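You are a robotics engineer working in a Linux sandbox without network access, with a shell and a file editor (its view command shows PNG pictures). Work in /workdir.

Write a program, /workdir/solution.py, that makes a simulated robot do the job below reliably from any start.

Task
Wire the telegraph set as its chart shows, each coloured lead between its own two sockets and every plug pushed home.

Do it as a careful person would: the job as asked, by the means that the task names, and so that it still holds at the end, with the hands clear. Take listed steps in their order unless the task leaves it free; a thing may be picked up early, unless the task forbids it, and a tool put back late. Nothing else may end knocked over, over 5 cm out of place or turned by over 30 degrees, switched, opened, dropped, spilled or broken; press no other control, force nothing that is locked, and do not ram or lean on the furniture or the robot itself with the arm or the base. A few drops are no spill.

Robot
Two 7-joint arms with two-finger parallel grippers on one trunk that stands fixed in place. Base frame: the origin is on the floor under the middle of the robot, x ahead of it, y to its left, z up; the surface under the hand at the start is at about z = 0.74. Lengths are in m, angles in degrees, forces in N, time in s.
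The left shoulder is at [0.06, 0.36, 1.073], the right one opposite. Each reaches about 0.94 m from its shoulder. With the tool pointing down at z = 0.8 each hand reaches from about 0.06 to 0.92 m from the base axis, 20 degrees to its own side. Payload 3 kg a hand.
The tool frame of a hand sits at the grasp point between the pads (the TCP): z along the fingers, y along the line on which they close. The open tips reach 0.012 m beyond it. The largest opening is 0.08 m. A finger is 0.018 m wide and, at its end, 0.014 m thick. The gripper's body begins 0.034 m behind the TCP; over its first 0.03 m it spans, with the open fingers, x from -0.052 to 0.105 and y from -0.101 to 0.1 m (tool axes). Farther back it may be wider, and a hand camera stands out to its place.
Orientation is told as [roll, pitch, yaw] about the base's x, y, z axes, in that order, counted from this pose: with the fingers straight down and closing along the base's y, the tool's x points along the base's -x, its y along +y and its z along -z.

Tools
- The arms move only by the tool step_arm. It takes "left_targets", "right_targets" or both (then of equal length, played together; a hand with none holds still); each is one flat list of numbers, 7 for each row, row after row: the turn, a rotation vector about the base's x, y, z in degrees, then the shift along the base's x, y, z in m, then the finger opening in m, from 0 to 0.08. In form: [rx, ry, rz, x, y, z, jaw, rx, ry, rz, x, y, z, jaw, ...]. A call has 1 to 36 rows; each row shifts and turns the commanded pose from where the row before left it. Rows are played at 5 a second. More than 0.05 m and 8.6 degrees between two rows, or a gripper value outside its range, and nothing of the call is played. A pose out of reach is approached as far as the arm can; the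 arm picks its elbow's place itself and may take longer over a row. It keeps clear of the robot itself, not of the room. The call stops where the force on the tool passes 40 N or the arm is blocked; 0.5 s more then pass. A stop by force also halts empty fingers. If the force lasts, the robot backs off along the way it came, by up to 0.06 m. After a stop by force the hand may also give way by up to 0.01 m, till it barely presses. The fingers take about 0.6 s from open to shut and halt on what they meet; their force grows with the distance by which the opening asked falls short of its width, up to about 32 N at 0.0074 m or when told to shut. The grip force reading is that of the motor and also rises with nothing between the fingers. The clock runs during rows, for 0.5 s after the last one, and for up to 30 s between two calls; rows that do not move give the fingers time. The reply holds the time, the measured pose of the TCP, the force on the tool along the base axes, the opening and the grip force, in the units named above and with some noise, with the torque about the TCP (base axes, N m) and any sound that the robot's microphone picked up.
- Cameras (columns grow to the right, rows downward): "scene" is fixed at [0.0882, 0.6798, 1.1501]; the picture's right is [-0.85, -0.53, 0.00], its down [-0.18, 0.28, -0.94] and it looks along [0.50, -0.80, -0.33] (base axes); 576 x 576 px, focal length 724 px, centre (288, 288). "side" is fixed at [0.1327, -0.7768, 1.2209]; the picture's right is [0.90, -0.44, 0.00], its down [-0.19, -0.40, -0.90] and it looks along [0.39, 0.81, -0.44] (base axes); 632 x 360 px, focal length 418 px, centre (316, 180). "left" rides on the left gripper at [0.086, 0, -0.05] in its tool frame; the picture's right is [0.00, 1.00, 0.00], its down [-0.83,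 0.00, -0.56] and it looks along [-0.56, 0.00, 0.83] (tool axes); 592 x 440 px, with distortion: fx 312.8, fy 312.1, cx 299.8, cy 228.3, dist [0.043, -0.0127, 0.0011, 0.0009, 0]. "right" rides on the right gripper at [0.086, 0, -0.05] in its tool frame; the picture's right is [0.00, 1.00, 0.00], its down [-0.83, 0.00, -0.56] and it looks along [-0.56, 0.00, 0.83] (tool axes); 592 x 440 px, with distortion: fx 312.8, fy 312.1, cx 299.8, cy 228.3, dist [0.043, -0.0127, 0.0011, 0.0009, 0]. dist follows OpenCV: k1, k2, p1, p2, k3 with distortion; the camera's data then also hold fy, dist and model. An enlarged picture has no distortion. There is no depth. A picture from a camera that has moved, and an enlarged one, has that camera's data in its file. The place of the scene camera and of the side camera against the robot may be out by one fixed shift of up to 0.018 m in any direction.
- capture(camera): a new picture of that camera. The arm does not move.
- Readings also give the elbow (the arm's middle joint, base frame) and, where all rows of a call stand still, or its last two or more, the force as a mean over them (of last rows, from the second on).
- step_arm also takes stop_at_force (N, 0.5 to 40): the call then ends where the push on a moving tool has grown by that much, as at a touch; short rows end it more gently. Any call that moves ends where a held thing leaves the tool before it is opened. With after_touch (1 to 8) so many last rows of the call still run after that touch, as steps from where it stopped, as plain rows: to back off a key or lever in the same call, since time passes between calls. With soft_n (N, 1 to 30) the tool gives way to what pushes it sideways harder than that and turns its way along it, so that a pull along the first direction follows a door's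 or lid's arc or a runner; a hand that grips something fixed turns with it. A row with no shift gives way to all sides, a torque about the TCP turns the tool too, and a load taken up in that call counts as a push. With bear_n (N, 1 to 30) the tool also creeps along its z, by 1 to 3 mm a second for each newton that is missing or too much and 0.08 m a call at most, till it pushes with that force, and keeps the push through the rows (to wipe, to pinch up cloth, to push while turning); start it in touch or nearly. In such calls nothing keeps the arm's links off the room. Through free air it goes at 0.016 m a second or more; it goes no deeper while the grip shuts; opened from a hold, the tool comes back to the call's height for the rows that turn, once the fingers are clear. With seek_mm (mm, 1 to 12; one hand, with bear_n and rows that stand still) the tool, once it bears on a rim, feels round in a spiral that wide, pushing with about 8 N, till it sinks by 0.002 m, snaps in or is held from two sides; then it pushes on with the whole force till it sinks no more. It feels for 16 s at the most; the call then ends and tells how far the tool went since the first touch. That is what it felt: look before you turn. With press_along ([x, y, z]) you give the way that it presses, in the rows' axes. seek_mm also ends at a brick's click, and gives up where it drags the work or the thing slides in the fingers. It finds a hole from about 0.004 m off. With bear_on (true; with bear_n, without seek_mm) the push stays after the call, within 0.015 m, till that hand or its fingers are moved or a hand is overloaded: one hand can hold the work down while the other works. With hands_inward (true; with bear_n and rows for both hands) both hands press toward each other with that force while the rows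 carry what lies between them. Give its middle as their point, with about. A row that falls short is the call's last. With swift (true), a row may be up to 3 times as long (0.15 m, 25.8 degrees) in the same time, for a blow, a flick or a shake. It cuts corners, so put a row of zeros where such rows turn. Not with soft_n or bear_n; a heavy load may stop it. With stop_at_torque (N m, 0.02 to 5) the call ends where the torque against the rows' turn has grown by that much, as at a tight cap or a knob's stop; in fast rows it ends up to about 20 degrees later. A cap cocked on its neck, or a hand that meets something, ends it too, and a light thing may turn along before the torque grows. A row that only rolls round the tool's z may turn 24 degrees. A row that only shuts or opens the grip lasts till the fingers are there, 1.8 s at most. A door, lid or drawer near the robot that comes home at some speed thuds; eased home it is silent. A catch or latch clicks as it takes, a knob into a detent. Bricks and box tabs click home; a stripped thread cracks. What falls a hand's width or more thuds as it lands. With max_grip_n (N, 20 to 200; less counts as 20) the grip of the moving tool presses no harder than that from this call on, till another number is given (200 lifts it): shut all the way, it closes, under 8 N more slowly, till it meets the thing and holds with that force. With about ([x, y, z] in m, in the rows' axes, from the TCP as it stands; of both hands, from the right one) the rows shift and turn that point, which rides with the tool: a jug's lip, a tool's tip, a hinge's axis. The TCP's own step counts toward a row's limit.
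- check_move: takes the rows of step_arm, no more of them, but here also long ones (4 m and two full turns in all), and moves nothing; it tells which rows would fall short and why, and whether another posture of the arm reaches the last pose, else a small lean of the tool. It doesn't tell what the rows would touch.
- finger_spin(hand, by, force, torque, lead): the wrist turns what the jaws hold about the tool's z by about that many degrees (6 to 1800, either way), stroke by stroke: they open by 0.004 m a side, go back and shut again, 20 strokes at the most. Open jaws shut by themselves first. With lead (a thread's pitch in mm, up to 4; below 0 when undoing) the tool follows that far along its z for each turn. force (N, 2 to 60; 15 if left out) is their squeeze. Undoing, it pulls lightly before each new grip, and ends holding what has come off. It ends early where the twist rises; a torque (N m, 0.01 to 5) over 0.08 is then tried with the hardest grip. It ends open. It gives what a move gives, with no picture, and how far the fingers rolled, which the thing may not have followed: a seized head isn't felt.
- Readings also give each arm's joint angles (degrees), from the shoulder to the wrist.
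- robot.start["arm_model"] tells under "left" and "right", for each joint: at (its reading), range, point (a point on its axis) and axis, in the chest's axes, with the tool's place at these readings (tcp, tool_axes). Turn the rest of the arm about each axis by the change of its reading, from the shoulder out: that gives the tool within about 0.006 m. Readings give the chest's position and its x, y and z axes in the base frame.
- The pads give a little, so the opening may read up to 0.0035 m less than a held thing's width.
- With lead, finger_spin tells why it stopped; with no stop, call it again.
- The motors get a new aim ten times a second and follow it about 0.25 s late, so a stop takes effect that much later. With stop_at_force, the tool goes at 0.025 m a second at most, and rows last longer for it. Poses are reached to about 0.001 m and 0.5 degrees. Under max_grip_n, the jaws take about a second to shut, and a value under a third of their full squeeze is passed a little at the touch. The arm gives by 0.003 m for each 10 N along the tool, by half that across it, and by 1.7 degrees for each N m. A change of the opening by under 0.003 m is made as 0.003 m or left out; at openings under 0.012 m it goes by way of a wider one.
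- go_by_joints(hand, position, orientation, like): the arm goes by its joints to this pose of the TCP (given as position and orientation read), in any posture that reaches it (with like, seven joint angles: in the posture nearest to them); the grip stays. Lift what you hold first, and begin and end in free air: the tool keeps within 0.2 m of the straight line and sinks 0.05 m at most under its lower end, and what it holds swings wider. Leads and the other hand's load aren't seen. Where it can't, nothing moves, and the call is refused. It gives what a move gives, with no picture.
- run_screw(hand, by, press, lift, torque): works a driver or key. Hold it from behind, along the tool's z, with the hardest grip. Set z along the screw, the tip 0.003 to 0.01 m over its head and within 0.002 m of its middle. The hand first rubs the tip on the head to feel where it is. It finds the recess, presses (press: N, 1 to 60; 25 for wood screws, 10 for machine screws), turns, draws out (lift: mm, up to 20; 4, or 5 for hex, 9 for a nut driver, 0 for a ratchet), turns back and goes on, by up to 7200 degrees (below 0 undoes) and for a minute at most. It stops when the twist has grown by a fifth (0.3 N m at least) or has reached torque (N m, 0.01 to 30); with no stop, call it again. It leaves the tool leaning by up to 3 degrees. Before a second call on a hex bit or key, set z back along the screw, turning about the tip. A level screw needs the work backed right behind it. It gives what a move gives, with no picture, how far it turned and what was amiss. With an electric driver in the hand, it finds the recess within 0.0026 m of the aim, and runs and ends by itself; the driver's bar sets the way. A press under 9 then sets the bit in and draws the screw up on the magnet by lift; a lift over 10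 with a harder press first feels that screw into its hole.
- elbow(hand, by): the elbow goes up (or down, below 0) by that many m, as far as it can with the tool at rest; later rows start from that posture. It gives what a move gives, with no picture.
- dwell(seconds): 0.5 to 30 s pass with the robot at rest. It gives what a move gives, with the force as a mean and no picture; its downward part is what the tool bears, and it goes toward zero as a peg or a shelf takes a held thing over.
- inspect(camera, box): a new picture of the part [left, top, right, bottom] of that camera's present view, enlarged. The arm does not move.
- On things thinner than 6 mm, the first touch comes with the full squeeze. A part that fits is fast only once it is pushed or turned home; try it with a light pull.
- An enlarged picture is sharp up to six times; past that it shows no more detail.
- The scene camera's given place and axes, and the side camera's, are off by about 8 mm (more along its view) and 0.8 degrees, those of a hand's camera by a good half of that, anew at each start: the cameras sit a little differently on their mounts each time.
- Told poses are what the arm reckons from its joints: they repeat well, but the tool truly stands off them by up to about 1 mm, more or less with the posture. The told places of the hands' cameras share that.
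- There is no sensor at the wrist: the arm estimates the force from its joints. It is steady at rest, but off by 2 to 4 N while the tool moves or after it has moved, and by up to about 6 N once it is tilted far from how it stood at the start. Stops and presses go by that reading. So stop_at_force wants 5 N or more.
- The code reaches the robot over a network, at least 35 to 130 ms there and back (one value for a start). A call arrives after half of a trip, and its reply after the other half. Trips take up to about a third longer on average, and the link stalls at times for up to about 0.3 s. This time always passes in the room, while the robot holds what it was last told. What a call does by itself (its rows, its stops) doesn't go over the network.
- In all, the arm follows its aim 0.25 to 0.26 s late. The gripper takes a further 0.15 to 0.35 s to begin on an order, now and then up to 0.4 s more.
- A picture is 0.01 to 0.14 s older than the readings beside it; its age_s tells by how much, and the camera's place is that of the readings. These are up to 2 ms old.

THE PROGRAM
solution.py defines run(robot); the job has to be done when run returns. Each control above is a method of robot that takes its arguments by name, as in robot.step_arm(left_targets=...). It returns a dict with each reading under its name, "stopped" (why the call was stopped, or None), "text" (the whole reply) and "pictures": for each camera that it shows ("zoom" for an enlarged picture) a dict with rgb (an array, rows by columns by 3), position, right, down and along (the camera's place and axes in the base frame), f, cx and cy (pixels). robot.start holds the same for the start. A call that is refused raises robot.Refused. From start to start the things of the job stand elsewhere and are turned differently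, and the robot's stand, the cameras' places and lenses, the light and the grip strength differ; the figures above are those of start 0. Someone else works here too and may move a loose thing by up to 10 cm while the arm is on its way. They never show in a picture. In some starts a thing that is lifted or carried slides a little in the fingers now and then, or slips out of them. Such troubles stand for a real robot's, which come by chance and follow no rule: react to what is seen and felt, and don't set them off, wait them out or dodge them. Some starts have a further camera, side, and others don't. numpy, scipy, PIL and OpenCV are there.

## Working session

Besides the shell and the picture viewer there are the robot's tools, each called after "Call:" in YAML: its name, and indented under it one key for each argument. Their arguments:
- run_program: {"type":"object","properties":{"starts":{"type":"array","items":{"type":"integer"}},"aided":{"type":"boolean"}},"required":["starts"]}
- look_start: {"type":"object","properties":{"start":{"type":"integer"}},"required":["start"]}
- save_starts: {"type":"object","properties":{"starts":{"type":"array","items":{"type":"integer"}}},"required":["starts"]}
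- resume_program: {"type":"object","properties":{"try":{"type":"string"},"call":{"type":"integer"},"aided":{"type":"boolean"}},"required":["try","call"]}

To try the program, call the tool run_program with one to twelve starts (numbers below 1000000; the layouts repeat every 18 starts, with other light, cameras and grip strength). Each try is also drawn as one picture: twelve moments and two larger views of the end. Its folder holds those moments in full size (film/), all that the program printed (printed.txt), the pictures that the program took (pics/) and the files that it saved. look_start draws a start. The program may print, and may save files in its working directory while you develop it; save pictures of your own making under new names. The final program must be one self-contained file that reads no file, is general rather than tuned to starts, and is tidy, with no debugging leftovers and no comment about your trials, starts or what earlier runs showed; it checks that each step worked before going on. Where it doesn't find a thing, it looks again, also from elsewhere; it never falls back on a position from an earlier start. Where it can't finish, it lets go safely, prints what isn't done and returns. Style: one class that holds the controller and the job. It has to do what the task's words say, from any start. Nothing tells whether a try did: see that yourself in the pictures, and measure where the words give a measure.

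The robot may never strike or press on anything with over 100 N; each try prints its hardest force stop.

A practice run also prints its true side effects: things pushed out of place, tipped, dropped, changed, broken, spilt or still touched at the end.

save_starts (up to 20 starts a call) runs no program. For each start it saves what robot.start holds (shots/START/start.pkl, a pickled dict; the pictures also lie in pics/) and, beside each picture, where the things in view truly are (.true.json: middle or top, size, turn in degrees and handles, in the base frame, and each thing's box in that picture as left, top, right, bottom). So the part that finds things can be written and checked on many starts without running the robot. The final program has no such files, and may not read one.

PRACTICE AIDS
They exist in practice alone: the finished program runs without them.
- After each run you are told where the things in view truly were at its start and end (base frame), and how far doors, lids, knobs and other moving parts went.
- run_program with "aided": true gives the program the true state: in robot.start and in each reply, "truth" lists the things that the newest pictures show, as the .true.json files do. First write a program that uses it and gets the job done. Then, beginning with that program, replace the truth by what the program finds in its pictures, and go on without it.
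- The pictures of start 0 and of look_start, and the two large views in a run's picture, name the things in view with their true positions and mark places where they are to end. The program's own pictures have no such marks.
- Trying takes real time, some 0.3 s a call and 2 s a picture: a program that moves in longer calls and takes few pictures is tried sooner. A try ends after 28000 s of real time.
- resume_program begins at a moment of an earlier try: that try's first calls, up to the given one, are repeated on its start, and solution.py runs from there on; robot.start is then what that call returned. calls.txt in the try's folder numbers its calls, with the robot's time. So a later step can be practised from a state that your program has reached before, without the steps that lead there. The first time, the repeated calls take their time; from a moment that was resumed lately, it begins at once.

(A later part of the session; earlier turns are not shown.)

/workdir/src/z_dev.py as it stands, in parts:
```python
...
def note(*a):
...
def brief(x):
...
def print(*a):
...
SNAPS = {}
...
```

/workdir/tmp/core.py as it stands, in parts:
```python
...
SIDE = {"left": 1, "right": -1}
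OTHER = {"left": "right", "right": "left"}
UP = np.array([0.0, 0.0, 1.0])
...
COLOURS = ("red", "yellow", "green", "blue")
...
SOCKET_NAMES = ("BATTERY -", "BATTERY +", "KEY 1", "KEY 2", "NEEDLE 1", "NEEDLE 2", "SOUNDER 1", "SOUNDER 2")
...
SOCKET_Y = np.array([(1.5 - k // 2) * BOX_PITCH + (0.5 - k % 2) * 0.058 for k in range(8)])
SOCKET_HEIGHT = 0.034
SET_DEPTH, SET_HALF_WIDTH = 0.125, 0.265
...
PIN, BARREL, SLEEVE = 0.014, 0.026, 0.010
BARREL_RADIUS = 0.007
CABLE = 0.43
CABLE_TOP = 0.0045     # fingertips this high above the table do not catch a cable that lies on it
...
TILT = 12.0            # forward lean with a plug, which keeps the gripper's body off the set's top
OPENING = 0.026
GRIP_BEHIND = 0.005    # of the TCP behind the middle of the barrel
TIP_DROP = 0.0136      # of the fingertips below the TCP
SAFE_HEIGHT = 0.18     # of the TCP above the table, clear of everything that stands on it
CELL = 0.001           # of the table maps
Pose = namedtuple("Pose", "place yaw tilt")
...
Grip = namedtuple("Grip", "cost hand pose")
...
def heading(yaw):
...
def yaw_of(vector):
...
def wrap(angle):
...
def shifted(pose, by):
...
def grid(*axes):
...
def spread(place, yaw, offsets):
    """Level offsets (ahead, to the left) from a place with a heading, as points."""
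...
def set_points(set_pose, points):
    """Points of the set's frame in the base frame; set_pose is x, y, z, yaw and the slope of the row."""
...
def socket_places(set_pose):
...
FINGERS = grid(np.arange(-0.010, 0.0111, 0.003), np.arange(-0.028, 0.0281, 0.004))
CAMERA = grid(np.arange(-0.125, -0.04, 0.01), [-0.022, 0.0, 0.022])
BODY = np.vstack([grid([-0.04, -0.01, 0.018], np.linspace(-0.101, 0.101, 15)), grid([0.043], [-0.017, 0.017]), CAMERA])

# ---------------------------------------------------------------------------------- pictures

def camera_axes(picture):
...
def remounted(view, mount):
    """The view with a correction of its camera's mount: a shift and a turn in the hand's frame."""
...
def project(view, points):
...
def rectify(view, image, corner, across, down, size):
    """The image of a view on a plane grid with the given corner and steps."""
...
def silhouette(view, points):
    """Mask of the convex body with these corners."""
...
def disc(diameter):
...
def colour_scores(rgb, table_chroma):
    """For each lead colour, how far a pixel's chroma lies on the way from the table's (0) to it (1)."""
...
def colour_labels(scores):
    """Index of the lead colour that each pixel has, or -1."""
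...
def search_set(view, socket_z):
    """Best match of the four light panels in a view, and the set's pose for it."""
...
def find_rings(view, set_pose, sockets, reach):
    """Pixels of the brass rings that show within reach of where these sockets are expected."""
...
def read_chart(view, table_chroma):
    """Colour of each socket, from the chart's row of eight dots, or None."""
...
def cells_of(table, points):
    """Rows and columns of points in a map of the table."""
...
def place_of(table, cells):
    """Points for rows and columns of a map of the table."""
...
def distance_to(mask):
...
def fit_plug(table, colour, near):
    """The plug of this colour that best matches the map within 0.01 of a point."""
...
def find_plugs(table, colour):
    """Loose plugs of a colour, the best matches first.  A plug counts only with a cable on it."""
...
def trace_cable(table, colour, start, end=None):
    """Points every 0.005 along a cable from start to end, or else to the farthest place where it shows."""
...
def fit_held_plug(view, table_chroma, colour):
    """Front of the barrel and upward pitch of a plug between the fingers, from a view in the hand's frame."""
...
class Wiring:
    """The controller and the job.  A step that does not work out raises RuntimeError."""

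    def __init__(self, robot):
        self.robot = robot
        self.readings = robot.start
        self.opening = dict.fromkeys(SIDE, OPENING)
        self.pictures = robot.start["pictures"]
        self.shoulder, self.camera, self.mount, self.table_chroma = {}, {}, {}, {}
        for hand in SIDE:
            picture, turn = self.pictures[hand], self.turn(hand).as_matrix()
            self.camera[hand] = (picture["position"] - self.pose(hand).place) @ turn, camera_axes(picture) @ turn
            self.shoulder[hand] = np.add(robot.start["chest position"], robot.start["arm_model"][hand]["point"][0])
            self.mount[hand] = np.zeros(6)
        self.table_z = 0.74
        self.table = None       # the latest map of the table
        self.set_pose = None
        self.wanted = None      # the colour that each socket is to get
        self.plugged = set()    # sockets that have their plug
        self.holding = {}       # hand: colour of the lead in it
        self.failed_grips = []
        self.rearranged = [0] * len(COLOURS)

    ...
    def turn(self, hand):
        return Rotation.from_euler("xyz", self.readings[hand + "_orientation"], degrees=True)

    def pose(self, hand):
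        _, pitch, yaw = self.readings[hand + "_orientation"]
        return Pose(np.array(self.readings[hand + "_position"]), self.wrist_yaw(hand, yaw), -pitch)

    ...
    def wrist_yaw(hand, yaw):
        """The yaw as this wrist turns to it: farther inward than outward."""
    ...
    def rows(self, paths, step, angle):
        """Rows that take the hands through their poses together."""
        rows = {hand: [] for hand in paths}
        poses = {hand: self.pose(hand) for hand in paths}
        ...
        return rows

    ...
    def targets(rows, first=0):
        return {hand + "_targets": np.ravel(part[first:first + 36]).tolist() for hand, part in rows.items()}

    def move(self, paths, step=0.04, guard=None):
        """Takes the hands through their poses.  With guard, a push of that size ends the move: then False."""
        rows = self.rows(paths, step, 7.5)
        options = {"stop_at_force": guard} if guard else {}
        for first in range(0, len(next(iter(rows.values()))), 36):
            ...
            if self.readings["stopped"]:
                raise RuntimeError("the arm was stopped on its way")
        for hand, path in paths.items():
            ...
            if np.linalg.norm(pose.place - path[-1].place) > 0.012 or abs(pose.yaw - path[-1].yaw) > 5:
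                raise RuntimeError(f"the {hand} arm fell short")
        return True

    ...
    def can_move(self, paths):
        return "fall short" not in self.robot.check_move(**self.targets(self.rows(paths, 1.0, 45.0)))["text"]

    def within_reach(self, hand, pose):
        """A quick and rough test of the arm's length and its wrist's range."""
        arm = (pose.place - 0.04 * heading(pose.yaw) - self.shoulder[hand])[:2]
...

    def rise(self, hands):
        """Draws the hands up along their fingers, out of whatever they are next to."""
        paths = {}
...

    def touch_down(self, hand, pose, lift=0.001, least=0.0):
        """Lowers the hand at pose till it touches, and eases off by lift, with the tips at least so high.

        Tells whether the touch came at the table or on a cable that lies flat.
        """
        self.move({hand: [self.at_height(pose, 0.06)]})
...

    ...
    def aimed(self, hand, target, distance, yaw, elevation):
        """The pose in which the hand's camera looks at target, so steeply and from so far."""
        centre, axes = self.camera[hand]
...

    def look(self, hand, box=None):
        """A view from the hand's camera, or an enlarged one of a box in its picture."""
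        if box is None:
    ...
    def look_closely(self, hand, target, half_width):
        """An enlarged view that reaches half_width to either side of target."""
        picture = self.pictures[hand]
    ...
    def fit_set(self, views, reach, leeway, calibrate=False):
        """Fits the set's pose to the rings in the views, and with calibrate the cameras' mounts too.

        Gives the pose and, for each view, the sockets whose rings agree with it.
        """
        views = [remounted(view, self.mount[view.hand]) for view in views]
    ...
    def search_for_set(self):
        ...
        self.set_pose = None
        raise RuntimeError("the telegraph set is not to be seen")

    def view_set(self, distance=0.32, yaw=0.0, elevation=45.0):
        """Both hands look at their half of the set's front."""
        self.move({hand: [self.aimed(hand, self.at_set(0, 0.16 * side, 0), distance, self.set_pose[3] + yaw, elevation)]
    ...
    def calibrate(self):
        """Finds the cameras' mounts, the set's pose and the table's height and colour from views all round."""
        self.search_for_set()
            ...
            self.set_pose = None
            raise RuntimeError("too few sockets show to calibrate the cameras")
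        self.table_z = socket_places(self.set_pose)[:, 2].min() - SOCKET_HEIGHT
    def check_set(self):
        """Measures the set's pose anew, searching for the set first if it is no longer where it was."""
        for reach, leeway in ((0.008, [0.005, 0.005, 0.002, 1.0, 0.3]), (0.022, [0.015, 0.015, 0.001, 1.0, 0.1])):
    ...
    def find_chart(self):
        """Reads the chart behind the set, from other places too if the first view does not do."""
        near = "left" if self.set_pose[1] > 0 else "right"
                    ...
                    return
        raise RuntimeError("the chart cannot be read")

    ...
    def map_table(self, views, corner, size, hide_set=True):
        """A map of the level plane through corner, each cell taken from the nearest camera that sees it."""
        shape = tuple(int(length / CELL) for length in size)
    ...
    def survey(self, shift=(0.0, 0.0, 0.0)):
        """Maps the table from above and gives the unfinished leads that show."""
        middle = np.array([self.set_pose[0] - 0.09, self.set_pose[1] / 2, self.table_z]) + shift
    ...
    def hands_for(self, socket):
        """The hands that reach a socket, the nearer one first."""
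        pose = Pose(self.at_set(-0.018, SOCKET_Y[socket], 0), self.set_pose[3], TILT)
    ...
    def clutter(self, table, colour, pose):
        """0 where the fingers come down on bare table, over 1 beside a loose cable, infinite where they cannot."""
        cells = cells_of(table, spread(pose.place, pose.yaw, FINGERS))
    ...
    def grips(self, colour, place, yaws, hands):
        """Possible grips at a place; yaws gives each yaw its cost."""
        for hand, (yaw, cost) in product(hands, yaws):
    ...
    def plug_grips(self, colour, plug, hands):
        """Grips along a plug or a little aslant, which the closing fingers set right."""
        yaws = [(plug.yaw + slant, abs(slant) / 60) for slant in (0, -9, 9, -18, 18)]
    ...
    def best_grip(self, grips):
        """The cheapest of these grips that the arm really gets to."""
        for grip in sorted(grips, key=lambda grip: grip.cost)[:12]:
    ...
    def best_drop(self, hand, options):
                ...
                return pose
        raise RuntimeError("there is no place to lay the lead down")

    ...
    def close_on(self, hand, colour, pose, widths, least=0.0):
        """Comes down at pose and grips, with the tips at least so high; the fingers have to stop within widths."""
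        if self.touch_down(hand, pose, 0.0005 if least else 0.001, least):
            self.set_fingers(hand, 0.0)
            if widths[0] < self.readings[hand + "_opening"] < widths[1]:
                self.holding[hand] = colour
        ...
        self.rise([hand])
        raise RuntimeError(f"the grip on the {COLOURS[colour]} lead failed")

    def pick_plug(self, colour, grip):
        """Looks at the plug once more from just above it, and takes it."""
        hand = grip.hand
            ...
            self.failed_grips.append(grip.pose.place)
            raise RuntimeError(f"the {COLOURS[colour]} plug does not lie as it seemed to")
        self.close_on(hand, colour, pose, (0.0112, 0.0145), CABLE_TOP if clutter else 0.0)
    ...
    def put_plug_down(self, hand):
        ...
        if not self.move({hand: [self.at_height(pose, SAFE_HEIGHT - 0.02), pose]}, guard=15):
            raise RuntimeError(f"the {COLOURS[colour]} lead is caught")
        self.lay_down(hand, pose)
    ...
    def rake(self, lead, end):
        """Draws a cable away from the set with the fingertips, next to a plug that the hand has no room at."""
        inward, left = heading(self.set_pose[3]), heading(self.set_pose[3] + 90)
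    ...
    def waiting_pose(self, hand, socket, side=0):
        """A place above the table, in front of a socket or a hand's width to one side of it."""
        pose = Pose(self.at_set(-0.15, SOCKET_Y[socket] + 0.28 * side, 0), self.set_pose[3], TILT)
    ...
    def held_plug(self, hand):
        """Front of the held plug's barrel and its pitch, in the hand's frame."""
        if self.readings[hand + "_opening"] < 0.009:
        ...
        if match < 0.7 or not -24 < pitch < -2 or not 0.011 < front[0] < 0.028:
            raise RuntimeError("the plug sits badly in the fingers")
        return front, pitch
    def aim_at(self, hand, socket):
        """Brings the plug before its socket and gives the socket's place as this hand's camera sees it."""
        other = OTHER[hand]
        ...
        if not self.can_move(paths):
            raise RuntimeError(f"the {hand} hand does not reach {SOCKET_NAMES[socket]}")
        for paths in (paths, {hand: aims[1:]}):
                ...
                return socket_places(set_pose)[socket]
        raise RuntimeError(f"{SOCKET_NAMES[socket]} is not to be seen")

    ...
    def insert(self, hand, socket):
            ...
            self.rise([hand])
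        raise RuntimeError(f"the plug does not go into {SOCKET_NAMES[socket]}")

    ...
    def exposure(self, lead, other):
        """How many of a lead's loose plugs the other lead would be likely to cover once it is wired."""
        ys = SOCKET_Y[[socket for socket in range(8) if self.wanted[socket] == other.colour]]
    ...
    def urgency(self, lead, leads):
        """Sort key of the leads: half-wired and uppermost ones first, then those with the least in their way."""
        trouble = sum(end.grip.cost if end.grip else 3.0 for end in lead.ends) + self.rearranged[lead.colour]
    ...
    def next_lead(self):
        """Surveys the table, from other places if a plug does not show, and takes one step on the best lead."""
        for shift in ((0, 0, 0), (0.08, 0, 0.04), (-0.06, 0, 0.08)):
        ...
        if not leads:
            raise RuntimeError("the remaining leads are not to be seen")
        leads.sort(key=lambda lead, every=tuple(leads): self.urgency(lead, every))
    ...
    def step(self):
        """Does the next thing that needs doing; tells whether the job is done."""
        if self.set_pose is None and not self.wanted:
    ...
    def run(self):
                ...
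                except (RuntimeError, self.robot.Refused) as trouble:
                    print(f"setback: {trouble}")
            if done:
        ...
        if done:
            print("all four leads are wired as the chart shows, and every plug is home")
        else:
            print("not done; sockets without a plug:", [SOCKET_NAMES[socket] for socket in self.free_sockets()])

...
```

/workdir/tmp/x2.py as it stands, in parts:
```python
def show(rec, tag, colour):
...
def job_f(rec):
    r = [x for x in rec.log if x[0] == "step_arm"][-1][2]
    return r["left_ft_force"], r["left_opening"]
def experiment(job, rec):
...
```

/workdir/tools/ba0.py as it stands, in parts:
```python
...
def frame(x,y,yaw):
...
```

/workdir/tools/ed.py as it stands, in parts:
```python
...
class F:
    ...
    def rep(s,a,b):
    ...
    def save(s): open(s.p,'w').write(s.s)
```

```bash
cd /workdir && cp -r src tmp/src_old && cat > src/c_class.py <<'E'


class Wiring:
    """The controller and the job.  A step that does not work out raises RuntimeError."""

    def __init__(self, robot):
        self.robot = robot
        self.readings = robot.start
        self.opening = dict.fromkeys(SIDE, OPENING)
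        self.pictures = robot.start["pictures"]
        self.shoulder, self.camera, self.mount, self.table_chroma = {}, {}, {}, {}
        for hand in SIDE:
            picture, turn = self.pictures[hand], self.turn(hand).as_matrix()
            self.camera[hand] = (picture["position"] - self.pose(hand).place) @ turn, camera_axes(picture) @ turn
            self.shoulder[hand] = np.add(robot.start["chest position"], robot.start["arm_model"][hand]["point"][0])
            self.mount[hand] = np.zeros(6)
        self.table_z = 0.74
        self.calibrated = False
        self.table = None               # the latest map of the table
        self.set_pose = None
        self.wanted = None              # the colour that each socket is to get
        self.plugged = set()            # sockets that have their plug
        self.holding = {}               # hand: colour of the lead in it
        self.picked_at = {}             # hand: where it took that lead
        self.uppermost = None           # colour of a lead that has just been laid on top of all others
        self.failed_grips = []
        self.catches = Counter()        # colour: how often the lead has caught on something
        self.rearranged = Counter()     # colour: how often the lead has been moved about
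        self.pushed_again = Counter()   # socket: how often its plug has been pushed once more

    # ------------------------------------------------------------------------------ moving

    def turn(self, hand):
        return Rotation.from_euler("xyz", self.readings[hand + "_orientation"], degrees=True)

    def pose(self, hand):
        _, pitch, yaw = self.readings[hand + "_orientation"]
        return Pose(np.array(self.readings[hand + "_position"]), wrist_yaw(hand, yaw), -pitch)

    def height(self, hand):
        return self.pose(hand).place[2] - self.table_z

    def rest(self, hand):
        return Pose(np.array([0.42, 0.40 * SIDE[hand], self.table_z + 0.26]), 0.0, 0.0)

    def out_of_the_way(self, hand):
        return shifted(self.rest(hand), [-0.06, 0.2 * SIDE[hand], 0.02])

    def at_height(self, pose, height):
        return shifted(pose, UP * (self.table_z + height - pose.place[2]))

    def at_set(self, ahead, left, up):
        return set_points(self.set_pose, [ahead, left, up])

    @property
    def set_yaw(self):
        return self.set_pose[3]

    @property
    def inward(self):
        """The way in which a plug goes into the set."""
        return heading(self.set_yaw)

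    def rows(self, paths, step, angle):
        """Rows that take the hands through their poses together."""
        rows = {hand: [] for hand in paths}
        poses = {hand: self.pose(hand) for hand in paths}
        turns = {hand: self.turn(hand) for hand in paths}
        for goals in zip(*paths.values()):
            changes = {hand: [b - a for a, b in zip(poses[hand], goal)] for hand, goal in zip(paths, goals)}
            count = int(max(max(np.linalg.norm(way) / step, np.hypot(yaw, tilt) / angle)
                            for way, yaw, tilt in changes.values())) + 1
            for hand, _ in product(paths, range(count)):
                poses[hand] = Pose(*(now + change / count for now, change in zip(poses[hand], changes[hand])))
                twist = (turn_of(poses[hand]) * turns[hand].inv()).as_rotvec(degrees=True)
                turns[hand] = turn_of(poses[hand])
                rows[hand].append([*twist, *(changes[hand][0] / count), self.opening[hand]])
        return rows

    @staticmethod
    def targets(rows, first=0):
        return {hand + "_targets": np.ravel(part[first:first + 36]).tolist() for hand, part in rows.items()}

    def move(self, paths, step=0.04, guard=None):
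        """Takes the hands through their poses.  With guard, a push of that size ends the move: then False."""
        rows = self.rows(paths, step, 7.5)
        options = {"stop_at_force": guard} if guard else {}
        for first in range(0, len(next(iter(rows.values()))), 36):
            self.readings = self.robot.step_arm(**self.targets(rows, first), **options)
            stopped = self.readings["stopped"]
            if stopped and "left the tool" in stopped:
                raise RuntimeError("the lead has slipped out of the fingers")
            if stopped and guard:
                return False
            if stopped:
                raise RuntimeError("the arm was stopped on its way")
        for hand, path in paths.items():
            pose = self.pose(hand)
            if np.linalg.norm(pose.place - path[-1].place) > 0.012 or abs(pose.yaw - path[-1].yaw) > 5:
                raise RuntimeError(f"the {hand} arm fell short")
        return True

    def nudge(self, hand, shift=(0.0, 0.0, 0.0), **options):
        """Shifts the commanded pose, so that a hand that bears on something pushes harder."""
        rows = [[0.0, 0.0, 0.0, *part, self.opening[hand]] for part in (shift, np.zeros(3))]
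        self.readings = self.robot.step_arm(**self.targets({hand: rows}), **options)

    def set_fingers(self, hand, opening):
        self.opening[hand] = opening
        self.nudge(hand)

    def grips_within(self, hand, widths):
        return widths[0] < self.readings[hand + "_opening"] < widths[1]

    def can_move(self, paths):
        return "fall short" not in self.robot.check_move(**self.targets(self.rows(paths, 1.0, 45.0)))["text"]

    def within_reach(self, hand, pose):
        """A quick and rough test of the arm's length and its wrist's range."""
        arm = (pose.place - 0.04 * heading(pose.yaw) - self.shoulder[hand])[:2]
        return 0.28 < np.linalg.norm(arm) < 0.81 and -200 < SIDE[hand] * (pose.yaw - yaw_of(arm)) < 150

    def rise(self, hands):
        """Draws the hands up along their fingers, out of whatever they are next to."""
        paths = {}
        for hand in hands:
            pose, missing = self.pose(hand), max(0.0, SAFE_HEIGHT - self.height(hand))
            first = shifted(pose, turn_of(pose).apply(UP) * min(missing, 0.05))
            paths[hand] = [first, shifted(first, UP * max(0.0, missing - 0.05))]
        self.move(paths)

    def touch_down(self, hand, pose, lift=0.001, least=0.0):
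        """Lowers the hand at pose till it touches, and eases off by lift, with the tips at least so high.

        Tells whether the touch came at the table or on a cable that lies flat.
        """
        self.move({hand: [self.at_height(pose, 0.06)]})
        if self.move({hand: [self.at_height(pose, TIP_DROP + 0.007)]}, step=0.004, guard=8):
            self.move({hand: [self.at_height(pose, TIP_DROP - 0.007)]}, step=0.001, guard=6)
        touch = self.height(hand) - TIP_DROP
        self.move({hand: [self.at_height(pose, TIP_DROP + max(touch + lift, least))]})
        return touch < 0.0065

    def park(self):
        self.move({hand: [self.rest(hand)] for hand in SIDE})

    # ------------------------------------------------------------------------------ looking

    def aimed(self, hand, target, distance, yaw, elevation):
        """The pose in which the hand's camera looks at target, so steeply and from so far."""
        centre, axes = self.camera[hand]
        pose = Pose(target, yaw, np.degrees(np.arcsin(-axes[2, 2])) - elevation)
        return shifted(pose, -turn_of(pose).apply(centre + distance * axes[2]))

    def look(self, hand, box=None):
        """A view from the hand's camera, or an enlarged one of a box in its picture."""
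        if box is None:
            picture = self.robot.capture(camera=hand)["pictures"][hand]
        else:
            picture = self.robot.inspect(camera=hand, box=box)["pictures"]["zoom"]
        lens = np.array([[picture["f"], 0, picture["cx"] - 0.5],
                         [0, picture.get("fy", picture["f"]), picture["cy"] - 0.5], [0, 0, 1]])
        rgb = np.ascontiguousarray(picture["rgb"], np.uint8)
        if "dist" in picture:
            rgb = cv2.undistort(rgb, lens, np.array(picture["dist"], float))
        axes = camera_axes(picture)
        view = SimpleNamespace(hand=hand, rgb=rgb, lens=lens, told_centre=np.array(picture["position"]),
                               told_axes=axes, hand_turn=axes.T @ self.camera[hand][1])
        return remounted(view, self.mount[hand])

    def look_closely(self, hand, target, half_width):
        """An enlarged view that reaches half_width to either side of target."""
        picture = self.pictures[hand]
        centre, axes = self.camera[hand]
        seen = axes @ (self.turn(hand).inv().apply(target - self.pose(hand).place) - centre - self.mount[hand][:3])
        size = np.array(picture["rgb"].shape[1::-1])
        half = np.minimum(picture["f"] * half_width / seen[2] * np.array([1.0, 0.75]), size / 2)
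        middle = np.clip(picture["f"] * seen[:2] / seen[2] + [picture["cx"], picture["cy"]], half, size - half)
        return self.look(hand, [int(edge) for edge in (*(middle - half), *(middle + half))])

    # ------------------------------------------------------------------------------ the set and its chart

    def free_sockets(self):
        return [socket for socket in range(8) if socket not in self.plugged]

    def sockets_for(self, colour):
        """The sockets that still wait for a plug of this colour."""
        return [socket for socket in self.free_sockets() if self.wanted[socket] == colour]

    def sockets_with(self, colour):
        return [socket for socket in self.plugged if self.wanted[socket] == colour]

    def fit_set(self, views, reach, leeway, calibrate=False):
        """Fits the set's pose to the rings in the views, and with calibrate the cameras' mounts too.

        Gives the pose and, for each view, the sockets whose rings agree with it.
        """
        views = [remounted(view, self.mount[view.hand]) for view in views]
        rings = [find_rings(view, self.set_pose, self.free_sockets(), reach) for view in views]
        start = np.concatenate([self.set_pose, *self.mount.values(), np.zeros(3 * len(views))])
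        mount_leeway = np.repeat([0.02, 0.03], 3) * (1.0 if calibrate else 1e-4)
        scale = np.concatenate([leeway, mount_leeway, mount_leeway, np.full(3 * len(views), 0.0004)])

        def misses(x):
            values = start + x * scale
            mounts, places = dict(zip(SIDE, values[5:17].reshape(2, 6))), socket_places(values[:5])
            return [project(remounted(view, mounts[view.hand]), places[list(seen)] + jitter)
                    - np.reshape(list(seen.values()), (-1, 2))
                    for view, seen, jitter in zip(views, rings, values[17:].reshape(-1, 3))]

        def residuals(x):
            errors = np.concatenate(misses(x)).ravel() / 0.25
            return np.append(errors / (1 + errors ** 2 / 9) ** 0.25, x)

        x = least_squares(residuals, np.zeros(len(start))).x
        if calibrate:
            self.mount = dict(zip(SIDE, (start + x * scale)[5:17].reshape(2, 6)))
        agreeing = [[socket for socket, miss in zip(seen, errors) if np.linalg.norm(miss) < 1.5]
                    for seen, errors in zip(rings, misses(x))]
        return (start + x * scale)[:5], agreeing

    def search_for_set(self):
        """The set's rough pose, wherever it stands."""
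        socket_z = self.table_z + SOCKET_HEIGHT
        for hand, y, distance in (("left", 0, 0.48), ("right", -0.15, 0.48), ("left", 0.2, 0.48), ("right", 0, 0.55)):
            pose = self.aimed(hand, np.array([0.67, y, socket_z]), distance, 0.0, 42.0)
            self.move({hand: [pose], OTHER[hand]: [self.rest(OTHER[hand])]})
            match, set_pose = search_set(self.look(hand), socket_z)
            if match > 0.55:
                return set_pose
        raise RuntimeError("the telegraph set is not to be seen")

    def view_set(self, distance=0.32, yaw=0.0, elevation=45.0):
        """Both hands look at their half of the set's front."""
        self.move({hand: [self.aimed(hand, self.at_set(0, 0.16 * side, 0), distance, self.set_yaw + yaw, elevation)]
                   for hand, side in SIDE.items()})
        return [self.look(hand) for hand in SIDE]

    def calibrate(self):
        """Finds the cameras' mounts, the set's pose and the table's height and colour from views all round."""
        self.mount = {hand: np.zeros(6) for hand in SIDE}
        self.set_pose = self.search_for_set()
        views = self.view_set()
        for view in views:
            patch = rectify(view, view.rgb, self.at_set(-0.14, 0.16 * SIDE[view.hand] - 0.12, -SOCKET_HEIGHT),
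                            0.002 * heading(self.set_yaw + 90), 0.002 * self.inward, (120, 60))
            self.table_chroma[view.hand] = np.median(chroma_of(patch).reshape(-1, 2), axis=0)
        for stance in ((0.25, 35.0, 42.0), (0.24, 0.0, 65.0), (0.25, -35.0, 42.0), (0.23, 0.0, 32.0)):
            views += self.view_set(*stance)
        for reach in (0.024, 0.024, 0.006):
            self.set_pose, rings = self.fit_set(views, reach, [0.03, 0.03, 0.01, 3.0, 0.5], calibrate=True)
        if min(sum(map(len, rings[0::2])), sum(map(len, rings[1::2]))) < 12:
            raise RuntimeError("too few sockets show to calibrate the cameras")
        self.table_z = socket_places(self.set_pose)[:, 2].min() - SOCKET_HEIGHT
        self.calibrated = True

    def check_set(self):
        """Measures the set's pose anew, searching for the set first if it is no longer where it was."""
        for reach, leeway in ((0.008, [0.005, 0.005, 0.002, 1.0, 0.3]), (0.022, [0.015, 0.015, 0.001, 1.0, 0.1])):
            set_pose, rings = self.fit_set(self.view_set(), reach, leeway)
            if len(set().union(*rings)) > 0.6 * len(self.free_sockets()):
                self.set_pose = set_pose
                return
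            found = self.search_for_set()
            if np.linalg.norm(found[:3] - self.set_pose[:3]) < 0.012 and abs(found[3] - self.set_yaw) < 2.5:
                return
            self.set_pose = found

    def find_chart(self):
        """Reads the chart behind the set, from other places too if the first view does not do."""
        near = "left" if self.set_pose[1] > 0 else "right"
        far = OTHER[near]
        stances = ((near, 0.0, 0.5, 0.27), (far, 0.1, 0.45, 0.25), (near, 0.15, 0.45, 0.27),
                   (far, 0.3, 0.5, 0.3), (near, 0.35, 0.5, 0.3), (near, 0.0, 0.4, 0.4))
        for hand, aside, distance, half_width in stances:
            target = self.at_set(0.26, aside * SIDE[hand], 0.15)
            pose = self.aimed(hand, target, distance, -8.0 * SIDE[hand], 24.0)
            paths = {hand: [pose], OTHER[hand]: [self.rest(OTHER[hand])]}
            if self.can_move(paths):
                self.move(paths)
                self.wanted = read_chart(self.look_closely(hand, target, half_width), self.table_chroma[hand])
                if self.wanted:
                    return
        raise RuntimeError("the chart cannot be read")

    # ------------------------------------------------------------------------------ the table

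    def masks(self, view, whole):
        """Where a view shows the set and the plugs in it, if it holds the whole set, and where no finger hides it."""
        tool = view.told_centre - view.hand_turn @ self.camera[view.hand][0]
        tips, roots = self.opening[view.hand] / 2 + np.array([0.016, 0.034])
        fingers = np.vstack([grid([-0.011, 0.011], [-tips, tips], [-0.014]),
                             grid([-0.014, 0.014], [-roots, roots], [0.03])])
        hidden = silhouette(view, tool + fingers @ view.hand_turn.T)
        on_set, on_plugged = np.zeros_like(hidden), np.zeros_like(hidden)
        if whole:
            on_set = silhouette(view, set_points(self.set_pose, SET_CORNERS))
            for socket in self.plugged:
                on_plugged |= silhouette(view, set_points(self.set_pose, PLUG_CORNERS + [0, SOCKET_Y[socket], 0]))
        return on_set, on_plugged, 1 - hidden

    def map_table(self, views, corner, size, whole=False):
        """A map of the level plane through corner, each cell taken from the nearest camera that sees it."""
        shape = tuple(int(length / CELL) for length in size)
        layers, nearest = np.zeros(shape + (8,), np.float32), np.full(shape, np.inf)
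        for view in views:
            images = (*np.moveaxis(colour_scores(view.rgb, self.table_chroma[view.hand]), -1, 0),
                      view.rgb.max(-1) / np.median(view.rgb.max(-1)), *self.masks(view, whole))
            seen = np.dstack([rectify(view, image.astype(np.float32), corner, [0, CELL, 0], [CELL, 0, 0], shape[::-1])
                              for image in images])
            aside = np.abs(corner[1] + CELL * np.arange(shape[1]) - view.centre[1])
            distance = np.where(seen[..., 7] > 0.99, aside, np.inf)
            layers[distance < nearest] = seen[distance < nearest]
            nearest = np.minimum(distance, nearest)
        is_open = np.isfinite(nearest) & (layers[..., 5] < 0.5)
        scores = layers[..., :4] * is_open[..., None]
        labels = colour_labels(scores)
        bulky = np.any([opened(labels == colour, 9) for colour in range(len(COLOURS))], axis=0)
        return SimpleNamespace(corner=corner, open=is_open, scores=scores, labels=labels, bulky=bulky,
                               light=layers[..., 4], on_plugged=layers[..., 6] > 0.5)

    def survey(self, shift=(0.0, 0.0, 0.0)):
        """Maps the table from above and gives the unfinished leads that show."""
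        middle = np.array([self.set_pose[0] - 0.09, self.set_pose[1] / 2, self.table_z]) + shift
        self.opening = dict.fromkeys(SIDE, 0.002)
        self.move({hand: [self.aimed(hand, middle + [0, 0.21 * side, 0], 0.39, 0.0, 74.0)]
                   for hand, side in SIDE.items()})
        corner = np.array([self.set_pose[0] - 0.38, -0.62, self.table_z + BARREL_RADIUS])
        self.table = self.map_table([self.look(hand) for hand in SIDE], corner, (0.56, 1.24), whole=True)
        self.opening = dict.fromkeys(SIDE, OPENING)
        self.park()
        plugs = [find_plugs(self.table, colour)[:len(self.sockets_for(colour))] for colour in range(len(COLOURS))]
        self.map_obstacles(sum(plugs, []))
        return [self.describe_lead(colour, found) for colour, found in enumerate(plugs)
                if found or len(self.sockets_for(colour)) == 1]

    def map_obstacles(self, plugs):
        """Adds to the map the table's front edge and the room left by the set, its wired loops and other things."""
        table = self.table
        greyness, seen = table.scores[:220, 220:-220, 3], table.open[:220, 220:-220]
        drops = np.median((greyness[:-8] - greyness[8:]) * (seen[:-8] & seen[8:]), axis=1)
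        first_row = drops.argmax() + 4 if drops.max() > 0.04 else seen.any(1).argmax()
        table.edge = table.corner[0] + CELL * first_row

        pieces = pieces_of(table.labels >= 0, 7)
        on_leads = np.isin(pieces, [*(pieces[cells_of(table, plug.place)][0] for plug in plugs),
                                    *np.unique(pieces[table.on_plugged])]) & (pieces > 0)
        odd = ((table.scores.max(-1) > 0.32) | (table.light < 0.25)) & table.open & ~on_leads
        odd[:first_row + 5] = False

        places = place_of(table, np.moveaxis(np.indices(odd.shape), 0, -1)) - self.set_pose[:3]
        ahead, left = places @ self.inward, places @ heading(self.set_yaw + 90)
        table.set_room = distance_to((ahead > 0) & (np.abs(left) < SET_HALF_WIDTH))
        table.room = np.minimum(table.set_room, distance_to(opened(odd, 9) & (table.set_room > 0.02)))
        in_line = [np.abs(left - SOCKET_Y[socket]) < BARREL_RADIUS for socket in self.plugged]
        table.plug_room = distance_to((ahead > -BARREL - SLEEVE) & np.any([*in_line, ahead > 0.1], axis=0))

        loops = np.zeros(odd.shape, np.uint8)
        for colour in range(len(COLOURS)):
            if not self.sockets_for(colour):
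                near = np.hypot(ahead, left - SOCKET_Y[self.sockets_with(colour)].mean()) < LEAD / 2 + 0.03
                cells = np.argwhere(opened(table.labels == colour, 3) & on_leads & near)
                ends = np.column_stack(cells_of(table, socket_places(self.set_pose)[self.sockets_with(colour)]))
                cv2.fillConvexPoly(loops, cv2.convexHull(np.vstack([cells, ends])[:, ::-1].astype(np.int32)), 1)
        table.loop_room = distance_to(loops > 0)

    def describe_lead(self, colour, plugs):
        """A lead's course and its loose ends: each with its plug, if that shows, and the best grip on that."""
        table = self.table
        sockets = self.sockets_for(colour)
        plugs = sorted(plugs, key=lambda plug: -plug.place[1])
        anchors = [self.at_set(-BARREL - SLEEVE, SOCKET_Y[socket], 0) for socket in self.sockets_with(colour)]
        path = trace_cable(table, colour, *anchors, *(plug.place for plug in plugs))
        plugs += [None] * (len(sockets) - len(plugs))
        ends = [SimpleNamespace(plug=plug, path=course) for plug, course in zip(plugs[::-1], (path[::-1], path))]
        ends.sort(key=lambda end: -end.path[0, 1])
        for end, hand in zip(ends, SIDE):
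            hands = self.hands_for(sockets[0]) if anchors else [hand]
            end.grip = end.plug and self.best_grip(self.plug_grips(colour, end.plug, hands))
            end.in_loop = table.loop_room[cells_of(table, end.path[0])][0] < 0.012
            end.cramped = not end.grip and table.set_room[cells_of(table, end.path[0])][0] < 0.112
            end.under_set = np.flatnonzero(table.set_room[cells_of(table, end.path)] < 0.002)
        crossing = set(table.labels[cells_of(table, np.vstack([path, (path[1:] + path[:-1]) / 2]))]) - {-1, colour}
        return SimpleNamespace(colour=colour, ends=ends, half_wired=bool(anchors),
                               covered=[other for other in crossing if len(self.sockets_for(other)) == 2],
                               trapped=not anchors and len(ends[0].under_set) > 1)

    # ------------------------------------------------------------------------------ planning grips

    def hands_for(self, socket):
        """The hands that reach a socket, the nearer one first."""
        pose = Pose(self.at_set(-0.018, SOCKET_Y[socket], 0), self.set_yaw, TILT)
        hands = sorted(SIDE, key=lambda hand: -SIDE[hand] * pose.place[1])
        return [hand for hand in hands if self.within_reach(hand, pose)] or hands[:1]

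    def room_at(self, pose):
        """The room to spare round a hand that comes down on the table at pose."""
        table = self.table
        body, low_parts = (cells_of(table, spread(pose.place, pose.yaw, part)) for part in (BODY, LOW_PARTS))
        return min(table.room[body].min(), table.plug_room[low_parts].min(), pose.place[0] - table.edge) - 0.005

    def clutter(self, table, colour, pose):
        """0 where the fingers come down on bare table, over 1 beside a loose cable, infinite where they cannot."""
        cells = cells_of(table, spread(pose.place, pose.yaw, FINGERS))
        labels = table.labels[cells]
        foreign = (labels >= 0) & (labels != colour)
        wired = any(self.sockets_with(other) for other in set(labels[foreign]))
        if wired or table.bulky[cells][foreign].any() or (foreign & (np.abs(FINGERS[:, 1]) < 0.005)).sum() > 3:
            return np.inf
        return foreign.any() + foreign.mean()

    def grips(self, colour, place, yaws, hands):
        """Possible grips at a place; yaws gives each yaw its cost."""
        failures = sum(np.linalg.norm((place - failed)[:2]) < 0.012 for failed in self.failed_grips)
        for hand, (yaw, cost) in product(hands, yaws):
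            pose = Pose(place, wrist_yaw(hand, yaw), TILT)
            if failures < 2 and self.within_reach(hand, pose) and self.room_at(pose) > 0:
                cost += self.clutter(self.table, colour, pose) + failures - 0.2 * SIDE[hand] * place[1]
                if np.isfinite(cost):
                    yield Grip(cost, hand, pose)

    def plug_grips(self, colour, plug, hands, cost=0.0):
        """Grips along a plug or a little aslant, which the closing fingers set right."""
        yaws = [(plug.yaw + slant, cost + abs(slant) / 60) for slant in (0, -9, 9, -18, 18)]
        return self.grips(colour, plug.place - GRIP_BEHIND * heading(plug.yaw), yaws, hands)

    def cable_grips(self, colour, path):
        """Grips on bare stretches of a cable that face the start of its path, the cheaper the nearer to that."""
        for index in range(8, len(path) // 2, 2):
            along = yaw_of(path[index - 2] - path[index + 2])
            yaws = [(along + slant, index / 20 + abs(slant) / 100) for slant in (0, -20, 20, -40, 40)]
            if self.table.labels[cells_of(self.table, path[index])][0] == colour:
                yield from (grip for grip in self.grips(colour, path[index], yaws, SIDE)
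                            if self.clutter(self.table, colour, grip.pose) == 0)

    def best_grip(self, grips):
        """The cheapest of these grips that the arm really gets to."""
        for grip in sorted(grips, key=lambda grip: grip.cost)[:12]:
            if self.can_move({grip.hand: [self.at_height(grip.pose, height) for height in (SAFE_HEIGHT, TIP_DROP)]}):
                return grip
        return None

    def clearance(self, colour):
        """Map of the distance to the leads of the other colours."""
        return distance_to((self.table.labels >= 0) & (self.table.labels != colour))

    def spot_cost(self, hand, place, yaw, clearance):
        """How likely it is that this hand cannot grip a plug that is laid down at about this place."""
        pose = Pose(place, wrist_yaw(hand, yaw), TILT)
        room = self.room_at(pose)
        if room < 0 or not self.within_reach(hand, pose):
            return np.inf
        gaps = clearance[cells_of(self.table, spread(place, yaw, FINGERS))]
        margins = np.array([room, place[0] - self.table.edge - 0.03, gaps.min()])
        return np.exp(-margins / 0.012).sum() + 5 * np.mean(gaps == 0)

    def best_course(self, hand, options):
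        """Of (cost, poses) pairs, the cheapest poses that the hand can follow."""
        for cost, poses in sorted(options, key=lambda option: option[0])[:25]:
            if np.isfinite(cost) and self.can_move({hand: poses}):
                return poses
        raise RuntimeError("there is no place to lay the lead down")

    # ------------------------------------------------------------------------------ handling leads

    def close_on(self, hand, colour, pose, widths, least=0.0):
        """Comes down at pose and grips, with the tips at least so high; the fingers have to stop within widths."""
        if self.touch_down(hand, pose, 0.0005 if least else 0.001, least):
            self.set_fingers(hand, 0.0)
            if self.grips_within(hand, widths):
                self.holding[hand], self.picked_at[hand] = colour, pose
                return
        self.failed_grips.append(pose.place)
        self.release(hand)
        raise RuntimeError(f"the grip on the {COLOURS[colour]} lead failed")

    def pick_plug(self, colour, grip):
        """Looks at the plug once more from just above it, and takes it."""
        hand, planned = grip.hand, grip.pose
        self.move({hand: [self.at_height(planned, SAFE_HEIGHT)]})
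        view = self.look_closely(hand, planned.place, 0.075)
        close = self.map_table([view], planned.place - [0.07, 0.07, 0], (0.14, 0.14))
        plug = fit_plug(close, colour, planned.place + GRIP_BEHIND * heading(planned.yaw))
        slant = wrap(planned.yaw - plug.yaw)
        pose = Pose(plug.place - GRIP_BEHIND * heading(plug.yaw), planned.yaw - slant + np.clip(slant, -18, 18), TILT)
        clutter = self.clutter(close, colour, pose)
        if plug.match < 0.6 or abs(slant) > 30 or not np.isfinite(clutter):
            self.failed_grips.append(planned.place)
            raise RuntimeError(f"the {COLOURS[colour]} plug does not lie as it seemed to")
        self.close_on(hand, colour, pose, PLUG_WIDTHS, CABLE_TOP if clutter else 0.0)

    def pick_cable(self, colour, grip):
        self.move({grip.hand: [self.at_height(grip.pose, SAFE_HEIGHT)]})
        self.close_on(grip.hand, colour, grip.pose, CABLE_WIDTHS)

    def release(self, hand):
        self.set_fingers(hand, OPENING)
        self.holding.pop(hand, None)
        self.rise([hand])

    def lay_down(self, hand, pose):
        self.touch_down(hand, pose)
        self.release(hand)

    def put_back(self):
        """Lays down what the hands hold where they took it."""
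        lifted = [hand for hand in self.holding if self.height(hand) > 0.028]
        if lifted:
            self.move({hand: [self.at_height(self.picked_at[hand], height)
                              for height in (np.clip(self.height(hand), 0.06, SAFE_HEIGHT), 0.06)] for hand in lifted},
                      step=0.025)
        for hand in lifted:
            self.touch_down(hand, self.picked_at[hand])
        for hand in list(self.holding):
            self.release(hand)

    def draw(self, paths):
        """Moves a held lead, and puts it back if it catches.  One that has caught before is pulled a little harder."""
        colour = self.holding[next(iter(paths))]
        if not self.move(paths, guard=min(11 + 3 * self.catches[colour], 22)):
            self.catches[colour] += 1
            self.failed_grips += [self.picked_at[hand].place for hand in paths]
            self.put_back()
            raise RuntimeError(f"the {COLOURS[colour]} lead is caught")

    def laying_course(self, start, foot, way, length):
        """Poses that lift a lead till it hangs over foot, turn it about itself, and lay it out from there."""
        def over(distance, height, yaw):
            return self.at_height(Pose(foot + max(distance, OVERHANG) * heading(yaw), yaw, TILT), max(height, 0.04))

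        return ([self.at_height(start, max(start.place[2] - self.table_z, 0.15))]
                + [over(0.0, LEAD + 0.04, yaw) for yaw in np.linspace(np.clip(start.yaw, -90, 90), way, 5)]
                + [over(distance, height, way) for distance, height in LAYING_ARC * length])

    def lay_out(self, hand, length=LEAD):
        """Lifts a loose lead, so long behind the hand, clear of the others and lays it on top, its plugs free."""
        colour, side, start = self.holding[hand], SIDE[hand], self.pose(hand)
        clearance = self.clearance(colour)
        options = []
        for ahead, left, slant in product(np.arange(0.04, 0.22, 0.015), np.arange(0.1, 0.4, 0.015), range(-18, 19, 6)):
            foot, way = np.array([self.table.edge + ahead, side * left, self.table_z]), slant - 90.0 * side
            head = foot + LEAD * heading(way)
            cost = self.spot_cost(hand, foot, way + 180, clearance) + self.spot_cost(OTHER[hand], head, way, clearance)
            if np.isfinite(cost) and self.within_reach(hand, Pose(head, way, TILT)):
                cost += abs(slant) / 200 + abs(foot[1] + head[1]) / 4
                options.append((cost, self.laying_course(start, foot, way, length)))
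        self.move({OTHER[hand]: [self.out_of_the_way(OTHER[hand])]})
        course = self.best_course(hand, options)
        self.draw({hand: course[:2]})
        self.move({hand: course[2:6]}, step=0.02)
        self.move({hand: course[6:7]}, guard=12)
        self.move({hand: course[7:]}, step=0.02)
        self.lay_down(hand, course[-1])
        self.uppermost, self.catches[colour], self.failed_grips = colour, 0, []

    def put_plug_down(self, hand):
        """Lays the free plug of a half-wired lead where it can be gripped again, its cable slack but not bunched."""
        colour, start = self.holding[hand], self.pose(hand)
        taker = self.hands_for(self.sockets_for(colour)[0])[0]
        centre = self.at_set(-0.08, SOCKET_Y[self.sockets_with(colour)[0]], 0)
        clearance = self.clearance(colour)
        options = []
        for radius, way in product((0.22, 0.26, 0.3, 0.33), range(0, 360, 10)):
            pose = Pose(centre + radius * heading(way), wrist_yaw(hand, way), TILT)
            cost = sum(self.spot_cost(one, pose.place, way, clearance) for one in (hand, taker))
            cost += np.linalg.norm(pose.place - start.place) + abs(pose.yaw - start.yaw) / 400
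            options.append((cost, [self.at_height(pose, height) for height in (SAFE_HEIGHT - 0.02, 0.06)]))
        self.move({OTHER[hand]: [self.out_of_the_way(OTHER[hand])]})
        course = self.best_course(hand, options)
        self.picked_at[hand] = course[-1]
        self.draw({hand: course})
        self.lay_down(hand, course[-1])

    def peel(self, hand, caught):
        """Draws a held end away from the set, low over the table, which frees a cable that is caught under it."""
        start = self.at_height(self.pose(hand), 0.045)
        aside = np.clip((caught - self.set_pose[:3]) @ heading(self.set_yaw + 90), -0.22, 0.22)
        goal = self.at_height(start._replace(place=self.at_set(-0.27, aside, 0)), 0.09)
        clear = start.place - self.inward * max(0.0, (start.place - self.set_pose[:3]) @ self.inward + 0.12)
        between = self.at_height(start._replace(place=(2 * clear + goal.place) / 3), 0.06)
        self.move({hand: [start, between, goal]}, guard=24)
        self.move({hand: [shifted(self.pose(hand), 0.02 * self.inward)]}, guard=15)

    def rake(self, colour, end):
        """Draws a cable away from the set with the fingertips, next to a plug that the hand has no room at."""
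        depth, aside = (self.set_pose[:3] - end.path) @ self.inward, end.path @ heading(self.set_yaw + 90)
        for index in range(8, min(len(end.path), 50)):
            stretch = slice(max(0, index - 10), index + 10)
            nearest = depth[stretch][np.abs(aside[stretch] - aside[index]) < 0.018].min()
            start = Pose(end.path[index] + self.inward * (depth[index] - nearest + 0.013), self.set_yaw, 15.0)
            if nearest < 0.043 or not np.isfinite(self.clutter(self.table, colour, start)):
                continue
            if self.table.plug_room[cells_of(self.table, spread(start.place, start.yaw, FINGERS))].min() < 0.005:
                continue
            grip = self.best_grip(Grip(-side * start.place[1], hand, start) for hand, side in SIDE.items())
            if grip:
                hand, stroke = grip.hand, np.clip(0.13 - depth[index], 0.04, 0.1)
                self.opening[hand] = 0.0
                self.move({hand: [self.at_height(start, SAFE_HEIGHT)]})
                if self.touch_down(hand, start, 0.0005):
                    self.move({hand: [shifted(self.pose(hand), -stroke * self.inward)]}, guard=15)
                    self.move({hand: [shifted(self.pose(hand), 0.008 * self.inward + 0.03 * UP)]})
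                self.rise([hand])
                return True
        return False

    def relay(self, lead):
        """Takes a loose lead by a plug, or else by its cable, out from among the others and lays it out anew."""
        colour, length = lead.colour, LEAD
        grips = []
        for end in lead.ends:
            if end.plug:
                cost = 0.5 * end.in_loop + (end.under_set[0] / 30 if lead.trapped else 0.0)
                grips += self.plug_grips(colour, end.plug, SIDE, cost)
        grip = self.best_grip(grips)
        if grip:
            self.pick_plug(colour, grip)
        else:
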